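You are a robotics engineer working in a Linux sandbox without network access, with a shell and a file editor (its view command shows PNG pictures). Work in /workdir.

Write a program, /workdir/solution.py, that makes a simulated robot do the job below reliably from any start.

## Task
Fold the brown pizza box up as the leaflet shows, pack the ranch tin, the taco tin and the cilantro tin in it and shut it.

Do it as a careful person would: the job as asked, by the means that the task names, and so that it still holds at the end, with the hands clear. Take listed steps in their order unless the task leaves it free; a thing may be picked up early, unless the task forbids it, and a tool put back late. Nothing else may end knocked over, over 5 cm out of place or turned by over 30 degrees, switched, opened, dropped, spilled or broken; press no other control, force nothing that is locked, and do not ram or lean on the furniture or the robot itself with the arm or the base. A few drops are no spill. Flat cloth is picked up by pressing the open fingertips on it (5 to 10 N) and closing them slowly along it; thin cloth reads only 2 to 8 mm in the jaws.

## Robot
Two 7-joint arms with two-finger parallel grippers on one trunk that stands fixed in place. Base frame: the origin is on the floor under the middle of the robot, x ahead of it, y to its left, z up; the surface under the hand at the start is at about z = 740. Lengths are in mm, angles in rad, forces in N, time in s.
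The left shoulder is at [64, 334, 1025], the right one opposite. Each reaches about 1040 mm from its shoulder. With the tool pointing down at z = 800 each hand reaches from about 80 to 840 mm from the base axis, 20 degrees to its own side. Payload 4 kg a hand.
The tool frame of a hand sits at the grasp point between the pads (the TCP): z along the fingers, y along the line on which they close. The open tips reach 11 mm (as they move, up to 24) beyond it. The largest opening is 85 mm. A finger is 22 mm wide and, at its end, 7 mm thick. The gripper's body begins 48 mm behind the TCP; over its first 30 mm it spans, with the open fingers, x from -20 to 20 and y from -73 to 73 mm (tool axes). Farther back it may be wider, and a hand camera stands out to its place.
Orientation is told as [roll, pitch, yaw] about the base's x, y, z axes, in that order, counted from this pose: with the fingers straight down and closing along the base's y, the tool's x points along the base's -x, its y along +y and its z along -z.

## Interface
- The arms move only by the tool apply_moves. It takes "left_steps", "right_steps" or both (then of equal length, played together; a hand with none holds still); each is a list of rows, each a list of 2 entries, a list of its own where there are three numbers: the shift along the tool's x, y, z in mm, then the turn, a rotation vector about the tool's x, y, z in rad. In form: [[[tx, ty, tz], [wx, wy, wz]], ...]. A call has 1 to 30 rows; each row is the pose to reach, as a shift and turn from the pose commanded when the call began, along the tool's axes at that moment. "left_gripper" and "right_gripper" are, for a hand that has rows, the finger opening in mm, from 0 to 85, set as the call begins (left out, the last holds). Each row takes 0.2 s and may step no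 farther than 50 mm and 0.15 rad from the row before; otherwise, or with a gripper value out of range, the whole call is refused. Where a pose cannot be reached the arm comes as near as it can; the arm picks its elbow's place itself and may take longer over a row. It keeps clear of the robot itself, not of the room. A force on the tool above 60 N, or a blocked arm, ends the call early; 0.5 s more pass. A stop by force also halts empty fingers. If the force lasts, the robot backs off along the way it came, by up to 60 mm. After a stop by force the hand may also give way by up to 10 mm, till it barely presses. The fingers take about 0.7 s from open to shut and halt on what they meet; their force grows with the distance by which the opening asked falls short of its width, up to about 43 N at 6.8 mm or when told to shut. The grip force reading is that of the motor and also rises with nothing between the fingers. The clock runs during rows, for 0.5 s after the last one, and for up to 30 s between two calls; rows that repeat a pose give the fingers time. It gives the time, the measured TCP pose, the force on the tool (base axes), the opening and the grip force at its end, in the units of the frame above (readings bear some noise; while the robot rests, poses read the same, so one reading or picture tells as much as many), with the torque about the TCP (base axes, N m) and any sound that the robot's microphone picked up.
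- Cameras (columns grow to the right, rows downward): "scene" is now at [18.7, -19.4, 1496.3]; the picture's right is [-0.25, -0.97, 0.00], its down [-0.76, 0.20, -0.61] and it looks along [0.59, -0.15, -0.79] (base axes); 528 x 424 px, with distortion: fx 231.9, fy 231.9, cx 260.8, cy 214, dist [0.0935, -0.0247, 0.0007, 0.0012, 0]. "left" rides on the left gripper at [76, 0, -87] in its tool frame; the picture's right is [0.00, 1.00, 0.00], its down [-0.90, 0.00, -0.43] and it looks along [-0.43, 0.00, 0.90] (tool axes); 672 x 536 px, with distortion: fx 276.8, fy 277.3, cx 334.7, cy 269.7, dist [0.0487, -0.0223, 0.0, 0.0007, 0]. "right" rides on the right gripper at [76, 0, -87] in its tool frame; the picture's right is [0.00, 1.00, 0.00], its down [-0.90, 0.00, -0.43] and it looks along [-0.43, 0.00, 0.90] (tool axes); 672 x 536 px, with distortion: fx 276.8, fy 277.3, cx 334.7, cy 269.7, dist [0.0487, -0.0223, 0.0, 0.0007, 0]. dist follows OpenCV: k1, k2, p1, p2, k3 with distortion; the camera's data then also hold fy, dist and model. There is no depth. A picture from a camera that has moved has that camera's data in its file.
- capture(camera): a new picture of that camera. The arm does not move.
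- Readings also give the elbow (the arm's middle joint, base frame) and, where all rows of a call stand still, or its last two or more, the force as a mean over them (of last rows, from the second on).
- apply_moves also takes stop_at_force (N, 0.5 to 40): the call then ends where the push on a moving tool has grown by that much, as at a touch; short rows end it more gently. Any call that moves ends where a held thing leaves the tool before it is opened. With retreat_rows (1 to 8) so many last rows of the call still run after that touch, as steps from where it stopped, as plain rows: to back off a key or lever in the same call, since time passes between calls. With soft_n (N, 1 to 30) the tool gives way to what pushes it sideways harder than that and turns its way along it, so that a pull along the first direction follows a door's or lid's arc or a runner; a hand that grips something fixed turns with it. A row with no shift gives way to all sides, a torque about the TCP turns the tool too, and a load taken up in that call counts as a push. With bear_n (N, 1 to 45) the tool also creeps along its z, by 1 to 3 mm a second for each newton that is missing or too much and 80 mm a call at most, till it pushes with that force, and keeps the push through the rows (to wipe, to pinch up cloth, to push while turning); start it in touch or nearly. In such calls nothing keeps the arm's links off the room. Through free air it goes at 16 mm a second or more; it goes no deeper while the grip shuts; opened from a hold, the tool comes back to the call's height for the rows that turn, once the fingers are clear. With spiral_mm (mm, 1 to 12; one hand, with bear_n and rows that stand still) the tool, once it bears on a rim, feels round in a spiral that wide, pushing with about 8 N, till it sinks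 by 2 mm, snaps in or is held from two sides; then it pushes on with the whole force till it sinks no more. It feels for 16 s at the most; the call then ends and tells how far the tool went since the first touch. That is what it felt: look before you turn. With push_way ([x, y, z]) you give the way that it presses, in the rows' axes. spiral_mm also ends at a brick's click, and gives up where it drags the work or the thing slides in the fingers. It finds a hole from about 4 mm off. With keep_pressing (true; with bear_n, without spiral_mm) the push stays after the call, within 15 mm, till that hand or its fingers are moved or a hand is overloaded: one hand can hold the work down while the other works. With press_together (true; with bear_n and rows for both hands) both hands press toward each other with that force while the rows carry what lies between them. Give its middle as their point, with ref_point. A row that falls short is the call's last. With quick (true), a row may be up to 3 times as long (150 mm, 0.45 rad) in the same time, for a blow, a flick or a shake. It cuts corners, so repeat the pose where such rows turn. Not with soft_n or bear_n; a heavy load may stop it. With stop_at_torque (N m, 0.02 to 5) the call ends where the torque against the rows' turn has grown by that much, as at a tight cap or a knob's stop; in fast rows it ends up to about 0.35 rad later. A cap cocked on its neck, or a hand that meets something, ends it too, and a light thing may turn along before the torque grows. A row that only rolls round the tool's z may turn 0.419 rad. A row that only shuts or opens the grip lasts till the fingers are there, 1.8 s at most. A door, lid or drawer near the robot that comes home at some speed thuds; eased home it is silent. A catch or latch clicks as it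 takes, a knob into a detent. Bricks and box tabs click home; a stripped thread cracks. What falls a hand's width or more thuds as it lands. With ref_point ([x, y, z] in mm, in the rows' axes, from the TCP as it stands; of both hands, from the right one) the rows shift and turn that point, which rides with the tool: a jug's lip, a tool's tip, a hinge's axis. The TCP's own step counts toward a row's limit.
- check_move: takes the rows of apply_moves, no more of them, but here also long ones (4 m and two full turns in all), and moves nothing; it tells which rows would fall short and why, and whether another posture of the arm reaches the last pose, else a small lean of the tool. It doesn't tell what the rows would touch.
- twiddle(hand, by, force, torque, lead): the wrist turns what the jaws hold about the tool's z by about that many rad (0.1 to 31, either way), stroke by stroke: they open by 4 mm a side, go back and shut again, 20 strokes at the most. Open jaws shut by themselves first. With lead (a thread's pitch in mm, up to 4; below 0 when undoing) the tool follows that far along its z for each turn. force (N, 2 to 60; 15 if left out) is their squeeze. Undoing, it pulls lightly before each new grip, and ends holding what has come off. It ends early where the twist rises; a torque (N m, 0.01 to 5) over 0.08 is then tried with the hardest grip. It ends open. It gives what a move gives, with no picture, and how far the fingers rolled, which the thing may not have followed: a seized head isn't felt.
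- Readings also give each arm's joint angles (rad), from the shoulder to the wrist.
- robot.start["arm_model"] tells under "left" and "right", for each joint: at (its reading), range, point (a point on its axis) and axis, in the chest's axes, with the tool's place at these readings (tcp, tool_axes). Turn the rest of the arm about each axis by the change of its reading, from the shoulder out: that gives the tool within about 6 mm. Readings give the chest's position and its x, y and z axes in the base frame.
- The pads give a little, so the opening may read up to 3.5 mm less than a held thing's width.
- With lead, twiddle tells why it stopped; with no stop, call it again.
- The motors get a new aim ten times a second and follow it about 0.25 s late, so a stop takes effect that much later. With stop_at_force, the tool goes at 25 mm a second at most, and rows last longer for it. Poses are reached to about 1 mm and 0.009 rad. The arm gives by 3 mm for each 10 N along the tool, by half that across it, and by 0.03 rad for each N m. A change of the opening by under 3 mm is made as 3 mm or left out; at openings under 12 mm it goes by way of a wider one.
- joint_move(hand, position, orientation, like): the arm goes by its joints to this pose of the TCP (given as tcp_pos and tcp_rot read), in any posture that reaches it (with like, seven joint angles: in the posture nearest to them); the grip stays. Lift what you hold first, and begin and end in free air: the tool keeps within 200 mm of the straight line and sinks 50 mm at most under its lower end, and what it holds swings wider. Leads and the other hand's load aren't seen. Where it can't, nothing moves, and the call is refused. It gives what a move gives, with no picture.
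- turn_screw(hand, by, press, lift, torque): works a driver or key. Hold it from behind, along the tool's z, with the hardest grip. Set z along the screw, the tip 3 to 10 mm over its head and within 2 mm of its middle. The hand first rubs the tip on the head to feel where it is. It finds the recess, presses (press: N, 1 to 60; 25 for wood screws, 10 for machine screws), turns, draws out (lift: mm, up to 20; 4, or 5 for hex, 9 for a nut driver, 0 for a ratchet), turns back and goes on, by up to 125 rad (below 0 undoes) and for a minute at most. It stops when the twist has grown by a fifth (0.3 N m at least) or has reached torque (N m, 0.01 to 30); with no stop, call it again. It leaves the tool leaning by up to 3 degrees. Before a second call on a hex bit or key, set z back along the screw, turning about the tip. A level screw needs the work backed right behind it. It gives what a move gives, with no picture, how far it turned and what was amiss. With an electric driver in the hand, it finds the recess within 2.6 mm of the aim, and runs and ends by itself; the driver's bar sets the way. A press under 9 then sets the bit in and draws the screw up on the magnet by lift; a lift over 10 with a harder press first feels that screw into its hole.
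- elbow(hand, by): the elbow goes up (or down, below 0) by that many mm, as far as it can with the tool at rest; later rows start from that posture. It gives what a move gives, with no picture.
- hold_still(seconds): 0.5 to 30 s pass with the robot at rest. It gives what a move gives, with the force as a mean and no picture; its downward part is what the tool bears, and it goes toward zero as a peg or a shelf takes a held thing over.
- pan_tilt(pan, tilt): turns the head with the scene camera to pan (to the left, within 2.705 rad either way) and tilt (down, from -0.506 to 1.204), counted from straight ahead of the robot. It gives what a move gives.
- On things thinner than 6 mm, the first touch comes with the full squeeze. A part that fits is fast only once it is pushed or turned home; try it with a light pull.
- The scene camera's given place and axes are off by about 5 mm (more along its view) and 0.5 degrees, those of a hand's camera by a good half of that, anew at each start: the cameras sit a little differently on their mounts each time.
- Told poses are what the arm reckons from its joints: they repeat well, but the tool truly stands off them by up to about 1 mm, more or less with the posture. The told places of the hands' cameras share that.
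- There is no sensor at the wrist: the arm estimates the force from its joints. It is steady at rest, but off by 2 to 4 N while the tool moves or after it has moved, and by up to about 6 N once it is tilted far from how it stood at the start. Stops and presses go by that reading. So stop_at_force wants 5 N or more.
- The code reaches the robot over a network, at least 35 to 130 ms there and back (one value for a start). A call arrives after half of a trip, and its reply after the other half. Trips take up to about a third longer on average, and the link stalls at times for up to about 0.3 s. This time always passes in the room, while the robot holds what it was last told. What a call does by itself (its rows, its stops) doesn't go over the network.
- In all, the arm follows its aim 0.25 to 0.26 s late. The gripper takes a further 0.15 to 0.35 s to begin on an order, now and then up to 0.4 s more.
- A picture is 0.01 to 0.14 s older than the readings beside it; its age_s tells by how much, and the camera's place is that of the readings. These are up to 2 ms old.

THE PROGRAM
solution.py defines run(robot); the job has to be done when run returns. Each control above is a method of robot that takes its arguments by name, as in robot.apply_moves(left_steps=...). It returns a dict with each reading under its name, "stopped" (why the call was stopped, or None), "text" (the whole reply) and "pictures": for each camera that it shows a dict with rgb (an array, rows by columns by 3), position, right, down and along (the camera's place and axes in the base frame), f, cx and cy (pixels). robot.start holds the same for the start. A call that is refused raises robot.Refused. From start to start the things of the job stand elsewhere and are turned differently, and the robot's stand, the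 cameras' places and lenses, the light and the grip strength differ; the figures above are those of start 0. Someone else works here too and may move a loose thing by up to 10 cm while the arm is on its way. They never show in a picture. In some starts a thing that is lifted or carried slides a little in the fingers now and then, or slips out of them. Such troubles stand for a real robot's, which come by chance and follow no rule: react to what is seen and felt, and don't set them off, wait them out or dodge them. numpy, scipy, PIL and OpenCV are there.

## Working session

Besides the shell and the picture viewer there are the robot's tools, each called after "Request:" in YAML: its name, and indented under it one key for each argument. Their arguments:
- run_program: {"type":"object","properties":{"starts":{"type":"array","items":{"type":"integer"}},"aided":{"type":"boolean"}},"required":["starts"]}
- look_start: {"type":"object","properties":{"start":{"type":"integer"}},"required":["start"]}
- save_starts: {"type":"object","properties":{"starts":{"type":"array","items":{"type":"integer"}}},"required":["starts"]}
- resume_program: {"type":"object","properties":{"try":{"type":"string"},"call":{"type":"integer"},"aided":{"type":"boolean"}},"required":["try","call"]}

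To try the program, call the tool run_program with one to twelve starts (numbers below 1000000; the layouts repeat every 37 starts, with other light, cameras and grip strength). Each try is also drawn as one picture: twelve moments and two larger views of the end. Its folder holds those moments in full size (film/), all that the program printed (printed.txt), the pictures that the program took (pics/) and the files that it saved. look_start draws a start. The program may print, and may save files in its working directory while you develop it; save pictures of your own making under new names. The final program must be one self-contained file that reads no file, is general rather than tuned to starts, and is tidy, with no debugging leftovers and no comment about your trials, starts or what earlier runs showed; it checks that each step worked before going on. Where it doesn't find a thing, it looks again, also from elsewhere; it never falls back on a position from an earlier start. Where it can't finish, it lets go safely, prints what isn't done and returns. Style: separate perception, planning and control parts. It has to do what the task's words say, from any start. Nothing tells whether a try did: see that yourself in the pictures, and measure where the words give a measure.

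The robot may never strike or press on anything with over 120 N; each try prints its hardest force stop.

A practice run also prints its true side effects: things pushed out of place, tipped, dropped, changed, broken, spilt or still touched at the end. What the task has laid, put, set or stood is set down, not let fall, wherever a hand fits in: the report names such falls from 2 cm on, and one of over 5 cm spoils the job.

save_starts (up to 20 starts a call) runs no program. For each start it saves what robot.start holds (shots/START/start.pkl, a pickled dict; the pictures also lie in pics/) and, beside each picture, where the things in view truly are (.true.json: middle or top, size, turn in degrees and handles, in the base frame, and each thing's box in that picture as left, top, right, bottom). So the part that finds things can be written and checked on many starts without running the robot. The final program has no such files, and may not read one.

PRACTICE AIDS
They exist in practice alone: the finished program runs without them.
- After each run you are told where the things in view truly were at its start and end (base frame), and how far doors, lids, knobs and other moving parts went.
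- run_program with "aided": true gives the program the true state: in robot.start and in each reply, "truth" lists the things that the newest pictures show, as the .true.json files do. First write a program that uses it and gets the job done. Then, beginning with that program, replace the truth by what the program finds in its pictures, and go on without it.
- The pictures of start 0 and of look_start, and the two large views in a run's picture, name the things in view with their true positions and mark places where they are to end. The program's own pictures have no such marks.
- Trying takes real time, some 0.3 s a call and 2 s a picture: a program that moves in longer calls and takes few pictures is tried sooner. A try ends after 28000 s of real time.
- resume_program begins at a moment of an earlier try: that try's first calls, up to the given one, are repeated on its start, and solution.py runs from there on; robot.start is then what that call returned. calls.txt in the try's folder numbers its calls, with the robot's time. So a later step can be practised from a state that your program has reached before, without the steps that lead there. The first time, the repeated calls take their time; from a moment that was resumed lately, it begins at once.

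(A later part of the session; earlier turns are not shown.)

```bash
cd /workdir; ls; ls src dev; wc -l src/*; ls runs | tail -8; for s in 3 5; do echo == $s; tail -40 runs/050_start$s/log.txt | cut -c1-220; done
```

```text
L
L2
__pycache__
build
dev
mk
pics
runs
shots
solution.py
src
start0
v
dev:
geo.py
kin.py
lay.py
lib0.py
lib1.py
lib2.py
lib3.py
load.py
o1.py
o2.py
o3.py
p1.py
p2.py
p3.py
p4.py
poses.json
t1.py
t2.py
t3.py
t4.py
tables.json
tail.py
templ.npy
top.py
vis.py

src:
10_geometry.py
20_model.py
30_perception.py
32_folds.py
34_table.py
40_planning.py
50_control.py
60_job.py
   70 src/10_geometry.py
   77 src/20_model.py
  267 src/30_perception.py
   11 src/32_folds.py
   84 src/34_table.py
  215 src/40_planning.py
  266 src/50_control.py
  433 src/60_job.py
 1423 total
046_start24
047_start24
048_start24
049_start24
050_start0
050_start3
050_start5
050_start8
== 3
Trouble with laying the blank out: the arm was stopped (stopped in row 2 (left hand): the held thing left the tool; the commanded pose is now the measured one).
12 33.1 rise<let_go L[-0.4 60.1 129.4] F[1 0 0] g70
== 1 laying the blank out call 12
13 36.5 travel<lay_out R[-118.8 -230.5 293.5] F[2 2 0] g85
14 41.6 swing<lay_out joint_move R[-139. -250.1 263.2] F[2 2 -1] g85 q[0.1 0.1 -0.1 1.8 0. 1.2 1.4]
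15 43.5 swing<lay_out joint_move L[-0.4 109.7 177.2] F[1 0 0] g70 q[0.5 0.6 -0. 1.3 0. 1.2 1.1]
16 44.3 travel<lay_out L[-0.5 109.7 177.1] F[1 0 0] g70
17 0.0 look<look capture
    fit (540.4,-25.7,-0.4) err(-23.3,6.8,18.1) q0.16 s13
    fit (561.9,-29.1,-18.7) err(-1.8,3.4,-0.2) q0.50 s48
    fit (561.9,-29.1,-18.7) err(-1.8,3.4,-0.2) q0.50 s48
    fit (546.4,102.2,0.9) err(-17.3,134.7,19.4) q0.15 s19
18 46.4 lay_out L[0.6 58. 53.2] F[0 -1 -1] g70
19 0.0 look<look capture
    fit (563.1,-27.2,-18.6) err(-0.6,5.3,-0.1) q0.57 s25
20 48.1 lay_out L[-0.5 59.3 2.4] F[1 0 10] g72
21 50.4 lay_out L[-39.4 47.6 2.3] F[4 2 8] g72 box(544.7,-30.1,-14.8)
22 51.3 lay_out L[-0.5 59.5 18. ] F[0 0 -1] g70 STOP stopped in row 2 (left hand): the held thing left the tool; the commanded pose is now the measured one
Trouble with laying the blank out: the arm was stopped (stopped in row 2 (left hand): the held thing left the tool; the commanded pose is now the measured one).
23 53.5 rise<let_go L[-0.8 60. 128.7] F[1 1 1] g70
== 1 laying the blank out call 23
24 56.9 travel<lay_out R[-118.9 -229.9 292.7] F[0 2 -2] g85
25 62.0 swing<lay_out joint_move R[-138.6 -249.8 263.6] F[1 2 -2] g85 q[0.1 0.1 -0.1 1.8 0. 1.2 1.4]
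26 63.4 swing<lay_out joint_move L[-0. 110.2 176.9] F[-1 1 2] g70 q[0.5 0.6 -0. 1.3 0. 1.2 1.1]
27 64.9 travel<lay_out L[-0.4 109.7 177.9] F[0 1 0] g70
28 0.0 look<look capture
    fit (540.0,-30.3,-0.5) err(-3.7,-0.2,14.3) q0.18 s15
    fit (541.9,-26.7,-15.0) err(-1.8,3.4,-0.2) q0.52 s46
    fit (541.9,-26.8,-15.0) err(-1.8,3.3,-0.2) q0.52 s47
    fit (541.9,-26.7,-15.0) err(-1.8,3.4,-0.2) q0.52 s47
29 67.5 lay_out L[0.6 59.7 52.9] F[1 1 2] g70
30 0.0 look<look capture
    fit (543.1,-25.1,-15.0) err(-0.6,5.0,-0.2) q0.57 s25
31 69.3 lay_out L[-0.3 59.9 2.5] F[1 0 8] g72
32 70.9 lay_out L[-17.4 53.3 2.5] F[2 2 8] g72 box(537.5,-29.5,-13.3)
33 71.9 lay_out L[-0.5 60. 17.5] F[0 3 1] g70 STOP stopped in row 2 (left hand): the held thing left the tool; the commanded pose is now the measured one
Trouble with laying the blank out: the arm was stopped (stopped in row 2 (left hand): the held thing left the tool; the commanded pose is now the measured one).
34 74.0 rise<let_go L[0.1 62.3 129.2] F[0 1 1] g70
Not done: laying the blank out, lining up the cameras, folding the sides.
END Ns=0 Fs=0 Nfe=-0 Ffe=-0 Nbe=0 Fbe=0 fw=0 top=0 in=0 bw=0 lid=-0 Nw=0 Fw=0 flap=0
== 5
    fit (618.1,-41.4,2.9) err(-0.8,-0.7,0.5) q0.58 s45
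    fit (618.2,-41.4,2.9) err(-0.7,-0.7,0.5) q0.58 s45
    fit (618.1,-41.5,2.9) err(-0.8,-0.8,0.5) q0.58 s46
18 47.2 lay_out L[0.3 60. 53.9] F[-1 0 -1] g70
19 0.0 look<look capture
    fit (616.9,-43.6,3.0) err(-2.0,-2.9,0.6) q0.56 s21
20 48.9 lay_out L[-0.6 60.7 3. ] F[0 -1 9] g71
21 50.3 lay_out L[-27.8 75.5 2.9] F[1 -3 7] g71 box(600.9,-30.1,1.6)
22 51.3 lay_out L[-0.2 60.2 18.6] F[-1 0 0] g70
23 53.4 travel<lay_out L[0.4 109.7 177.3] F[-1 0 0] g70
24 0.0 look<look capture
    fit (585.5,-31.7,2.4) err(-15.4,-1.6,0.8) q0.34 s25
    fit (600.0,-31.0,1.8) err(-0.9,-0.9,0.2) q0.59 s46
    fit (600.0,-31.1,1.8) err(-0.9,-1.0,0.2) q0.59 s46
    fit (599.9,-31.0,1.9) err(-1.0,-0.9,0.3) q0.60 s47
25 56.3 lay_out L[0.1 60.4 54. ] F[-2 -1 0] g70
26 0.0 look<look capture
    fit (597.9,-32.9,2.1) err(-3.0,-2.8,0.5) q0.56 s23
27 58.1 lay_out L[-0.6 60.1 2.9] F[1 0 10] g71
28 59.1 lay_out L[-9.3 63.2 2.6] F[3 -1 8] g71 box(595.1,-27.9,1.0)
29 60.1 lay_out L[-0.7 60.3 18.7] F[0 0 0] g70 STOP stopped in row 2 (left hand): the held thing left the tool; the commanded pose is now the measured one
Trouble with laying the blank out: the arm was stopped (stopped in row 2 (left hand): the held thing left the tool; the commanded pose is now the measured one).
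30 62.2 rise<let_go L[-1.5 59.8 127.9] F[-3 0 0] g70
== 1 laying the blank out call 30
31 65.6 travel<lay_out R[-165.3 -229.6 293.4] F[1 0 0] g85
32 70.7 swing<lay_out joint_move R[-185.9 -249.8 263.2] F[1 0 -1] g85 q[0.1 0.1 -0.1 1.8 0. 1.2 1.4]
33 71.7 swing<lay_out joint_move L[-0.4 110.1 178.2] F[-1 -1 -1] g70 q[0.4 0.7 -0. 1.1 0. 1.3 1.1]
34 72.5 travel<lay_out L[-0.1 109.9 177.3] F[-1 -1 -1] g70
35 0.0 look<look capture
    fit (593.2,-28.6,1.3) err(-0.9,-0.9,0.2) q0.58 s45
36 74.1 lay_out L[0.5 59.5 52.6] F[-2 0 1] g70
37 0.0 look<look capture
    fit (591.7,-30.7,1.7) err(-2.4,-3.0,0.6) q0.56 s22
38 75.8 lay_out L[-0.8 59.7 3. ] F[0 -1 10] g72
39 76.8 lay_out L[-3.6 60. 2.6] F[2 -2 10] g71
40 77.8 lay_out L[-0.1 59.9 16.9] F[0 0 0] g70 STOP stopped in row 2 (left hand): the held thing left the tool; the commanded pose is now the measured one
Trouble with laying the blank out: the arm was stopped (stopped in row 2 (left hand): the held thing left the tool; the commanded pose is now the measured one).
41 79.2 rise<let_go L[-0.8 60.9 130.7] F[-2 0 0] g70
Not done: laying the blank out, lining up the cameras, folding the sides.
END Ns=0 Fs=0 Nfe=0 Nbe=0 Fbe=0 fw=0 top=0 in=0 bw=0 lid=-0 Nw=0 Fw=0 flap=0
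```

```bash
cd /workdir; cat src/00* src/10* src/20*
```

```text
"""Fold a pizza box from its flat blank, pack three seasoning tins in it and shut it.

Parts: geometry, the model of the box, perception, planning, control, and the job.
Lengths are in mm and forces in N; angles are in degrees unless said otherwise.
"""
from collections import namedtuple

import cv2
import numpy as np
from scipy.ndimage import gaussian_filter1d
from scipy.spatial.transform import Rotation

# ======================================================================================
# Geometry
# ======================================================================================

DEG = np.pi / 180
EX, EY, UP = np.eye(3)
TABLE_Z = 740.0
POINTING_DOWN = np.diag([-1.0, 1.0, -1.0])

Pose = namedtuple("Pose", "p R")


class Trouble(Exception):
    """A step could not be done."""


def vec(*values):
    return np.array(values, float)


def unit(v):
    return v / (np.linalg.norm(v, axis=-1, keepdims=True) + 1e-12)


def turn(axis, angle):
    return Rotation.from_rotvec(np.asarray(axis) * angle * DEG).as_matrix()


def tool_axes(spin, lean=0.0):
    """A tool pointing down, spun about the vertical, with its top then leant toward -y."""
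    return turn(EX, lean) @ turn(UP, spin) @ POINTING_DOWN


class Frame:
    """A frame that stands on the table top."""

    def __init__(self, x, y, yaw):
        self.x, self.y, self.yaw = float(x), float(y), float(yaw)
        self.origin = vec(x, y, TABLE_Z)
        self.R = turn(UP, yaw)

    def world(self, points):
        return np.asarray(points, float) @ self.R.T + self.origin

    def local(self, points):
        return (np.asarray(points, float) - self.origin) @ self.R

    def changed(self, dx, dy, dyaw=0.0):
        return Frame(self.x + dx, self.y + dy, self.yaw + dyaw)

    def apart(self, other):
        """About how far the box's panels lie apart in the two frames."""
        return np.hypot(self.x - other.x, self.y - other.y) + 200 * DEG * abs(self.yaw - other.yaw)


TABLE = Frame(0, 0, 0)


# ======================================================================================
# The box
#
# Box frame: the origin is under the middle of the bottom, y runs toward the lid and x away
# from the robot. The sign sx picks the far (+1) or the near (-1) one of two like panels.
# ======================================================================================

CARD = 3.0
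SIDE_X, SIDE_LENGTH = 91.4, 49.6
WALL_Y, WALL_HEIGHT = 86.6, 49.0
FRONT_LENGTH = 104.1
LID_X, LID_LENGTH = 87.0, 162.8
WING_LENGTH, FLAP_LENGTH = 41.0, 40.2
FLAP_Y = WALL_Y + WALL_HEIGHT + LID_LENGTH
RIM_Y, RIM_Z = -83.2, 52.0
TIN_RADIUS, TIN_HEIGHT, BOARD_HEIGHT = 26.0, 20.0, 8.0

# The outline is given as the blank lies flat, from one end of the hinge round to the other;
# "out" points from the hinge across the panel and "cuts" numbers the outline's free edges.
Panel = namedtuple("Panel", "parent out outline cuts")


def paired(name, sx):
    return ("far " if sx > 0 else "near ") + name


def make_panels():
    def across(half):
        return half + [(-x, y) for x, y in half[::-1]]

    panels = {
        "bottom": Panel(None, EY, across([(91.4, -86.6), (91.4, 86.6)]), ()),
        "front wall": Panel("bottom", -EY, across([(91.4, -86.6), (91.4, -135.6)]), (0, 2)),
        "wall top": Panel("front wall", -EY, across([(88.5, -135.6), (88.5, -142.3)]), ()),
        "inner wall": Panel("wall top", -EY, across([(88.5, -142.3), (85.5, -190.7)]), (0, 1, 2)),
        "back wall": Panel("bottom", EY, across([(91.4, 86.6), (91.4, 135.7)]), (0, 2)),
        "lid": Panel("back wall", EY, across([(87, 135.7), (87, 298.5)]), ()),
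        "flap": Panel("lid", EY, across([(81, 298.5), (70, 338.7)]), (0, 1, 2)),
    }
    for sx in (1, -1):
        side = paired("side", sx)
        for name, parent, out, outline, cuts in (
            ("side", "bottom", sx * EX, [(91.4, -83.2), (141, -83.2), (141, 83.2), (91.4, 83.2)], (1,)),
            ("front ear", side, -EY,
             [(94.5, -83.2), (94.5, -143.5), (129.5, -143.5), (139.5, -122), (139.5, -83.2)], (1, 2, 3)),
            ("back ear", side, EY,
             [(94.5, 83.2), (94.5, 139), (129.5, 139), (139.5, 119), (139.5, 83.2)], (1, 2, 3)),
            ("wing", "lid", sx * EX,
             [(87, 140), (104, 153), (128, 186), (128, 275), (87, 291)], (1, 2, 3)),
        ):
            panels[paired(name, sx)] = Panel(parent, out, [(sx * x, y) for x, y in outline], cuts)
    return panels


PANELS = make_panels()


def panel_placements(angles):
    """For each panel the (R, t) that takes its flat points to the box frame at these fold angles."""
    placed = {"bottom": (np.eye(3), np.zeros(3))}
    for name, panel in PANELS.items():
        if panel.parent:
            R, t = placed[panel.parent]
            hinge = vec(*panel.outline[0], CARD / 2)
            fold = turn(np.cross(panel.out, UP), angles.get(name, 0.0))
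            placed[name] = (R @ fold, t + R @ (hinge - fold @ hinge))
    return placed


def lies_flat(name, angles):
    return name is None or (abs(angles.get(name, 0.0)) < 8 and lies_flat(PANELS[name].parent, angles))


def hangs_from(name, root):
    return name is not None and (name == root or hangs_from(PANELS[name].parent, root))

cat: 'src/00*': No such file or directory
```

```bash
cd /workdir; cat src/30* src/32* src/34*
```

```text
# ======================================================================================
# Perception
# ======================================================================================

CREASE, OUTLINE, EDGE = range(3)
BRIGHT, TINT, CLEAR = range(3)
GREY_TINT = 0.17
MOUNT_SPREAD = vec(3, 3, 3, 0.006, 0.006, 0.006)


class Picture:
    """A picture as log brightness and brown tint, with the camera that took it.

    A mount is a correction of the told camera: a shift, and a turn in rad, in its own axes.
    """

    def __init__(self, data, mount=None, on_hand=True):
        self.data = data
        self.mount = np.zeros(6) if mount is None else mount
        rgb = np.asarray(data["rgb"], np.float32) + 4
        grey = rgb[490:530, 290:380].mean((0, 1)) if on_hand else np.ones(3, np.float32)
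        self.colour = np.log(rgb * (grey.mean() / grey))
        tint = self.colour[..., 0] - self.colour[..., 2]
        foreign = (cv2.GaussianBlur(tint, (0, 0), 2) < GREY_TINT).astype(np.uint8)
        foreign = cv2.dilate(cv2.erode(foreign, np.ones((5, 5))), np.ones((9, 9)))
        self.layers = np.dstack([self.colour.mean(2), tint, 1 - foreign]).astype(np.float32)

    def camera(self, mount=None):
        """The camera's place, and its axes as rows."""
        mount = self.mount if mount is None else mount
        told = np.array([self.data[k] for k in ("right", "down", "along")], float)
        axes = Rotation.from_rotvec(mount[3:]).as_matrix().T @ told
        return np.array(self.data["position"], float) + mount[:3] @ told, axes

    def project(self, points):
        place, axes = self.camera()
        x, y, z = np.moveaxis((points - place) @ axes.T, -1, 0)
        x, y = x / np.maximum(z, 1), y / np.maximum(z, 1)
        k1, k2, p1, p2, k3 = self.data.get("dist", np.zeros(5))
        r2 = np.minimum(x * x + y * y, 3.0)
        gain = 1 + r2 * (k1 + r2 * (k2 + r2 * k3))
        u = x * gain + 2 * p1 * x * y + p2 * (r2 + 2 * x * x)
        v = y * gain + 2 * p2 * x * y + p1 * (r2 + 2 * y * y)
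        u = np.where((z > 1) & (r2 < 3), u * self.data["f"] + self.data["cx"], -100)
        v = np.where((z > 1) & (r2 < 3), v * self.data.get("fy", self.data["f"]) + self.data["cy"], -100)
        return u.astype(np.float32), v.astype(np.float32)

    def sample(self, points, image=None):
        """The image's values where these points show; outside the picture they are zero."""
        u, v = self.project(points.reshape(len(points), -1, 3))
        values = cv2.remap(self.layers if image is None else image, u, v, cv2.INTER_LINEAR)
        return values.reshape(*points.shape[:-1], -1)

    def top_view(self, xs, ys, height, image=None):
        """The picture laid on a level plane above the table; rows go with xs, columns with ys."""
        x, y = np.meshgrid(xs, ys, indexing="ij")
        return self.sample(np.dstack([x, y, np.full(x.shape, TABLE_Z + height)]), image)


class Marks:
    """The lines that show on the box at given fold angles, cut into short pieces."""

    PIECE = 22.0

    def __init__(self, angles, wanted=lambda name: True):
        self.placed = panel_placements(angles)
        rows = []
        for name, kind, a, b, outward in self.lines(angles):
            if wanted(name):
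                R, t = self.placed[name]
                count = max(1, round(np.linalg.norm(b - a) / self.PIECE))
                for i in range(count):
                    rows.append((R @ (a + (b - a) * (i + 0.5) / count) + t, R @ (b - a) / count,
                                 R @ outward, kind, name))
        self.centre, self.span, self.outward, self.kind, self.panel = map(np.array, zip(*rows))

    @staticmethod
    def lines(angles):
        for name, panel in PANELS.items():
            flat = lies_flat(name, angles)
            corners = np.array([(x, y, CARD if flat else CARD / 2) for x, y in panel.outline])
            for i in panel.cuts:
                a, b = corners[i], corners[i + 1]
                outward = unit(np.cross(b - a, UP))
                outward *= np.sign(outward @ (a - corners.mean(0)))
                if flat and name in ("front wall", "back wall"):
                    if lies_flat(paired("side", a[0]), angles):
                        yield name, CREASE, a + 1.7 * outward, b + 1.7 * outward, outward
                        continue
                yield name, OUTLINE if flat else EDGE, a, b, outward
            if panel.parent:
                a, b = corners[0], corners[-1]
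                if flat:
                    yield name, CREASE, a, b, panel.out
                elif name == "wall top":
                    yield name, EDGE, a + vec(0, 1.5, -1.5), b + vec(0, 1.5, -1.5), panel.out
                    yield name, EDGE, a + vec(0, -8.2, -1.5), b + vec(0, -8.2, -1.5), panel.out
                elif abs(angles.get(name, 0.0)) > 30 and name != "inner wall":
                    yield name, EDGE, a, b, panel.out
        if lies_flat("front wall", angles):
            for sx in (1, -1):
                yield "bottom", CREASE, vec(sx * 33, -81.7, CARD), vec(sx * 69, -81.7, CARD), EY

    def hidden(self, eye):
        """Which pieces lie behind another panel, seen from this point of the box frame."""
        hidden = np.zeros(len(self.centre), bool)
        for name, (R, t) in self.placed.items():
            start, ends = R.T @ (eye - t), (self.centre - t) @ R
            share = (CARD / 2 - start[2]) / (ends[:, 2] - start[2] + 1e-9)
            hit = start + share[:, None] * (ends - start)
            corners = np.array(PANELS[name].outline, float)
            edges, to_hit = np.roll(corners, -1, 0) - corners, hit[:, None, :2] - corners
            sides = edges[:, 0] * to_hit[..., 1] - edges[:, 1] * to_hit[..., 0]
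            inside = (sides > 0).all(1) | (sides < 0).all(1)
            hidden |= inside & (share > 0) & (share < 1) & (np.abs(ends[:, 2] - CARD / 2) > 5)
        return hidden


class Match:
    """How strongly a picture shows each mark, at each offset across it."""

    STEP = 0.5

    def __init__(self, picture, marks, frame, reach=9.0):
        self.picture, self.marks = picture, marks
        self.offsets = np.arange(-reach, reach + 0.1, self.STEP)
        eye = picture.camera()[0]
        self.centre, span = frame.world(marks.centre), marks.span @ frame.R.T
        sideways = np.cross(unit(span), unit(self.centre - eye))
        self.across = unit(sideways)
        self.across *= np.where((self.across * (marks.outward @ frame.R.T)).sum(1) < 0, -1, 1)[:, None]
        margin = 10
        wide = np.arange(-reach - margin * self.STEP, reach + margin * self.STEP + 0.1, self.STEP)
        values = picture.sample(self.centre[:, None, None]
                                + span[:, None, None] * np.linspace(-0.45, 0.45, 14)[:, None, None]
                                + self.across[:, None, None] * wide[:, None])
        profile = values.mean(1)

        def slope(layer, width, order):
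            steps = width / self.STEP
            smooth = gaussian_filter1d(profile[..., layer], steps, axis=1, mode="nearest")
            for _ in range(order):
                smooth = np.gradient(smooth, axis=1) * steps
            return smooth[:, margin:-margin]

        responses = {
            CREASE: slope(BRIGHT, 1.7, 2) / 0.022,
            OUTLINE: slope(TINT, 1.7, 1) / 0.04,
            EDGE: np.maximum(slope(BRIGHT, 1.5, 2) / 0.08,
                             np.hypot(slope(BRIGHT, 1.2, 1) / 0.09, slope(TINT, 1.7, 1) / 0.08)),
        }
        self.response = np.tanh(np.choose(marks.kind[:, None], [responses[k] for k in range(3)]))
        self.seen = ((values[..., CLEAR].min(1)[:, np.abs(wide) < 7] > 0.5).all(1)
                     & (np.linalg.norm(sideways, axis=1) > 0.3) & ~marks.hidden(frame.local(eye)))
        self.response[~self.seen] = 0

    def strength(self, shifts=0.0, slack=1.5):
        """Each mark's best response near the given offset, and where that is."""
        near = np.exp(-0.5 * ((self.offsets - np.reshape(shifts, (-1, 1))) / slack) ** 2)
        weighted = self.response * near
        best = weighted.argmax(1)
        around = np.clip(best[:, None] + np.arange(-2, 3), 0, len(self.offsets) - 1)
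        mass = np.maximum(np.take_along_axis(self.response, around, 1), 0) ** 4 + 1e-9
        return np.maximum(weighted.max(1), 0), (self.offsets[around] * mass).sum(1) / mass.sum(1)

    def shifts(self, frame, mount):
        """How far across each mark would show in this frame and with this camera mount."""
        place, axes = self.picture.camera(mount)
        place0, axes0 = self.picture.camera()
        shown = (frame.world(self.marks.centre) - place) @ axes.T @ axes0 + place0
        return ((shown - self.centre) * self.across).sum(1)


Fit = namedtuple("Fit", "frame mount quality support")


def fit_box(pictures, angles, frame, wanted=lambda name: True, calibrate=False):
    """Refine the box's frame on the pictures and, if asked, the mount of their common camera."""
    marks = Marks(angles, wanted)
    spread = np.r_[6, 6, 2, MOUNT_SPREAD if calibrate else []]
    trust = np.tile(np.choose(marks.kind, [1.0, 0.4, 0.5]), len(pictures))
    for first in (True, False):
        matches = [Match(picture, marks, frame, 12 if first else 7) for picture in pictures]

        def shifts(change):
            moved = frame.changed(*change[:3])
            return [m.shifts(moved, m.picture.mount + (change[3:] if calibrate else 0)) for m in matches]

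        slopes = np.array([np.concatenate(shifts(c)) for c in np.diag(spread)]).T
        prior = np.r_[0, 0, 0, pictures[0].mount / MOUNT_SPREAD if calibrate else []]
        change = np.zeros(len(spread))
        if first and not calibrate:
            change = best_on_grid(matches, slopes)
        for slack in (5, 4, 3, 3) if first and calibrate else (2.5, 2, 1.5):
            expected = (slopes @ change).reshape(len(matches), -1)
            strength, found = np.hstack([m.strength(e, slack) for m, e in zip(matches, expected)])
            weighted = slopes.T * (strength ** 2 * trust)
            change = np.linalg.solve(weighted @ slopes + np.eye(len(spread)), weighted @ found - prior)
        change *= spread
        frame = frame.changed(*change[:3])
        if calibrate:
            for picture in pictures:
                picture.mount = picture.mount + change[3:]
    seen = sum(m.seen.sum() for m in matches)
    return Fit(frame, pictures[0].mount, strength.sum() / max(seen, 8), strength.sum())


def best_on_grid(matches, slopes):
    """The change of the frame, in units of its spread, at which the marks respond most."""
    response = gaussian_filter1d(np.vstack([m.response for m in matches]), 2, axis=1)
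    grid = np.stack(np.meshgrid(*[np.linspace(-1.4, 1.4, 17)] * 3), -1).reshape(-1, 3)
    index = np.round(grid @ slopes.T / Match.STEP).astype(int) + response.shape[1] // 2
    total = response[np.arange(len(response)), np.clip(index, 0, response.shape[1] - 1)].sum(1)
    return grid[(total - 0.5 * (grid ** 2).sum(1)).argmax()]


def search_box(picture, angles, around, reach, swing, wanted=lambda name: True):
    """The frames within reach and swing of a guess in which the box's level lines show best."""
    cell, extent = 2.5, 350.0
    marks = Marks(angles, wanted)
    level = np.abs(unit(marks.span)).max(1) > 0.995
    level &= (np.abs(marks.span[:, 2]) < 2) & ((marks.centre[:, 2] < 6) | (np.abs(marks.centre[:, 2] - 51) < 4))
    level &= ~marks.hidden(around.local(picture.camera()[0])) | all(abs(a) < 8 for a in angles.values())
    half, span = round((reach + extent) / cell), round(reach / cell)
    fine = np.arange(-2 * half, 2 * half + 1) * cell / 2
    tops = {}
    for high in set(marks.centre[level, 2] > 25):
        tops[high] = cv2.pyrDown(picture.top_view(around.x + fine, around.y + fine, 51 if high else CARD))
    found = []
    for yaw in around.yaw + np.arange(-swing, swing + 0.1, 1.5):
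        spin = cv2.getRotationMatrix2D((half, half), -yaw, 1)
        turned = {high: cv2.warpAffine(top, spin, top.shape[:2]) for high, top in tops.items()}
        maps, score = {}, np.zeros((2 * span + 1, 2 * span + 1), np.float32)
        for i in np.flatnonzero(level):
            axis = int(abs(marks.span[i, 0]) > abs(marks.span[i, 1]))
            key = (marks.centre[i, 2] > 25, axis, marks.kind[i])
            if key not in maps:
                maps[key] = line_map(turned[key[0]], axis, key[2])
            row, col = half - span + np.round(marks.centre[i, :2] / cell).astype(int)
            sign = np.sign(marks.outward[i, axis]) if marks.kind[i] == OUTLINE else 1
            score += sign * maps[key][row:row + 2 * span + 1, col:col + 2 * span + 1]
        row, col = np.unravel_index(score.argmax(), score.shape)
        shift = turn(UP, yaw) @ vec(row - span, col - span, 0) * cell
        found.append((score.max(), Frame(around.x + shift[0], around.y + shift[1], yaw)))
    return [frame for _, frame in sorted(found, key=lambda pair: -pair[0])[:3]]


def line_map(top, axis, kind):
    """The response of a top view to lines of one kind that run square to the given axis."""
    def shifted(image, by):
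        return np.roll(image, -by, axis)

    smooth = cv2.blur(top, (9, 1) if axis == 0 else (1, 9))
    bright, tint = smooth[..., BRIGHT], smooth[..., TINT]
    ridge = (shifted(bright, 2) + shifted(bright, -2)) / 2 - bright
    ridge -= np.abs(shifted(bright, 2) - shifted(bright, -2)) / 4
    step = (shifted(tint, 1) + shifted(tint, 2) - shifted(tint, -1) - shifted(tint, -2)) / 2
    if kind == CREASE:
        response = ridge / 0.04
    elif kind == OUTLINE:
        response = 0.7 * step / 0.1
    else:
        response = np.maximum(ridge, np.abs(shifted(bright, 1) - shifted(bright, -1))) / 0.2
    clear = cv2.erode(smooth[..., CLEAR], np.ones((5, 5))) > 0.95
    return np.where(clear, np.tanh(response), 0).astype(np.float32)


def measure_fold(picture, frame, angles, name, candidates, shown=None):
    """The candidate angle of a fold that fits the picture best, and how well it does."""
    shown = shown or (name,)
    scores = []
    for angle in candidates:
        match = Match(picture, Marks({**angles, name: angle}, shown.__contains__), frame, reach=4)
        scores.append(match.strength(slack=2.5)[0].sum() - 0.35 * match.seen.sum())
    best = int(np.argmax(scores))
    return float(candidates[best]), scores[best]


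def find_table_edge(pictures, blank):
    """The x of the table's front edge, or None: a long step in colour that two views agree on."""
    xs, ys = np.arange(blank.x - 420, blank.x - 50, 2.0), np.arange(blank.y - 350, blank.y + 420, 4.0)
    x, y = np.meshgrid(xs, ys, indexing="ij")
    on = blank.local(np.dstack([x, y, 0 * x]))
    bare = (np.abs(on[..., 0]) > 150) | (on[..., 1] < -205) | (on[..., 1] > 350)
    votes = []
    for picture in pictures:
        layers = picture.layers.copy()
        layers[..., CLEAR] = 1
        top = cv2.blur(picture.top_view(xs, ys, 0, layers), (5, 3))
        beyond, before = np.roll(top, -3, 0), np.roll(top, 3, 0)
        usable = bare & (np.minimum(beyond, before)[..., CLEAR] > 0.99) & (beyond[..., TINT] > 0.3)
        usable[:4] = usable[-4:] = False
        change = beyond - before
        step = np.minimum(np.hypot(change[..., BRIGHT], 2 * change[..., TINT]) / 0.3, 1)
        votes.append((step * usable).sum(1) / np.maximum(usable.sum(1), 40))
    agreed = np.sort(votes, 0)[-2]
    if agreed.max() < 0.55:
        return None
    return xs[agreed > 0.9 * agreed.max()].max() - 4


# How pure a tin's colour is, from log red, green and blue: near 1 on the tin, 0 on all else.
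TIN_COLOURS = {
    "ranch": lambda r, g, b: np.minimum((b - r) / 0.8, (b - g) / 0.25),
    "taco": lambda r, g, b: np.minimum((r - g - 0.22) / 0.7, (r - b) / 0.9),
    "cilantro": lambda r, g, b: np.minimum((g - r) / 0.5, (g - b) / 0.45),
}
Tin = namedtuple("Tin", "foot likeness")


def centroid(polygon):
    moments = cv2.moments(polygon)
    return vec(moments["m10"], moments["m01"]) / max(moments["m00"], 1e-9)


def tin_outline(picture, foot):
    """The outline in the picture of a tin that stands on this point."""
    around = np.linspace(0, 2 * np.pi, 36, endpoint=False)
    ring = foot + TIN_RADIUS * np.c_[np.cos(around), np.sin(around), 0 * around]
    return cv2.convexHull(np.stack(picture.project(np.vstack([ring, ring + TIN_HEIGHT * UP])), -1))


def find_tin(picture, name, height=BOARD_HEIGHT):
    """The tin of this name, taken to stand at this height above the table, or None."""
    smooth = cv2.GaussianBlur(picture.colour, (0, 0), 1)
    purity = TIN_COLOURS[name](*np.moveaxis(smooth, -1, 0)) * (smooth.max(2) > 3.2)
    tins = []
    for level in (0.5, 0.35, 0.2):
        patch = cv2.morphologyEx((purity > level).astype(np.uint8), cv2.MORPH_OPEN, np.ones((3, 3)))
        patch = cv2.morphologyEx(patch, cv2.MORPH_CLOSE, np.ones((7, 7)))
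        for contour in cv2.findContours(patch, cv2.RETR_EXTERNAL, cv2.CHAIN_APPROX_SIMPLE)[0]:
            x, y, width, rows = cv2.boundingRect(contour)
            if cv2.contourArea(contour) > 60 and purity[y:y + rows, x:x + width].max() > 0.5:
                tins.append(tin_under(picture, cv2.convexHull(contour).astype(np.float32), height))
    return max((tin for tin in tins if tin and tin.likeness > 0.3), key=lambda tin: tin.likeness, default=None)


def tin_under(picture, patch, height):
    """The tin that would show where this patch does, and how well their outlines agree."""
    place, axes = picture.camera()
    middle = centroid(patch)
    ray = np.r_[(middle - (picture.data["cx"], picture.data["cy"])) / picture.data["f"], 1] @ axes
    if unit(ray)[2] > -0.3:
        return None
    foot = place + ray * (TABLE_Z + height + TIN_HEIGHT / 2 - place[2]) / ray[2] - TIN_HEIGHT / 2 * UP
    for _ in range(3):
        shown = [centroid(tin_outline(picture, foot + d)) for d in (0 * EX, EX, EY)]
        slopes = np.c_[shown[1] - shown[0], shown[2] - shown[0]]
        foot[:2] += np.linalg.lstsq(slopes, middle - shown[0], rcond=None)[0]
    outline = tin_outline(picture, foot)
    common = cv2.intersectConvexConvex(outline, patch)[0]
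    return Tin(foot, common / (cv2.contourArea(outline) + cv2.contourArea(patch) - common))


def stands_on_board(picture, foot):
    """Whether the ground about a tin is the grey board rather than wood or card."""
    around = np.linspace(0, 2 * np.pi, 48, endpoint=False)
    ring = picture.sample((foot + 42 * np.c_[np.cos(around), np.sin(around), 0 * around])[None])[0]
    lit = ring[ring[:, BRIGHT] > 3.9]
    return len(lit) == 0 or np.mean(lit[:, TINT] < GREY_TINT) > 0.4
```

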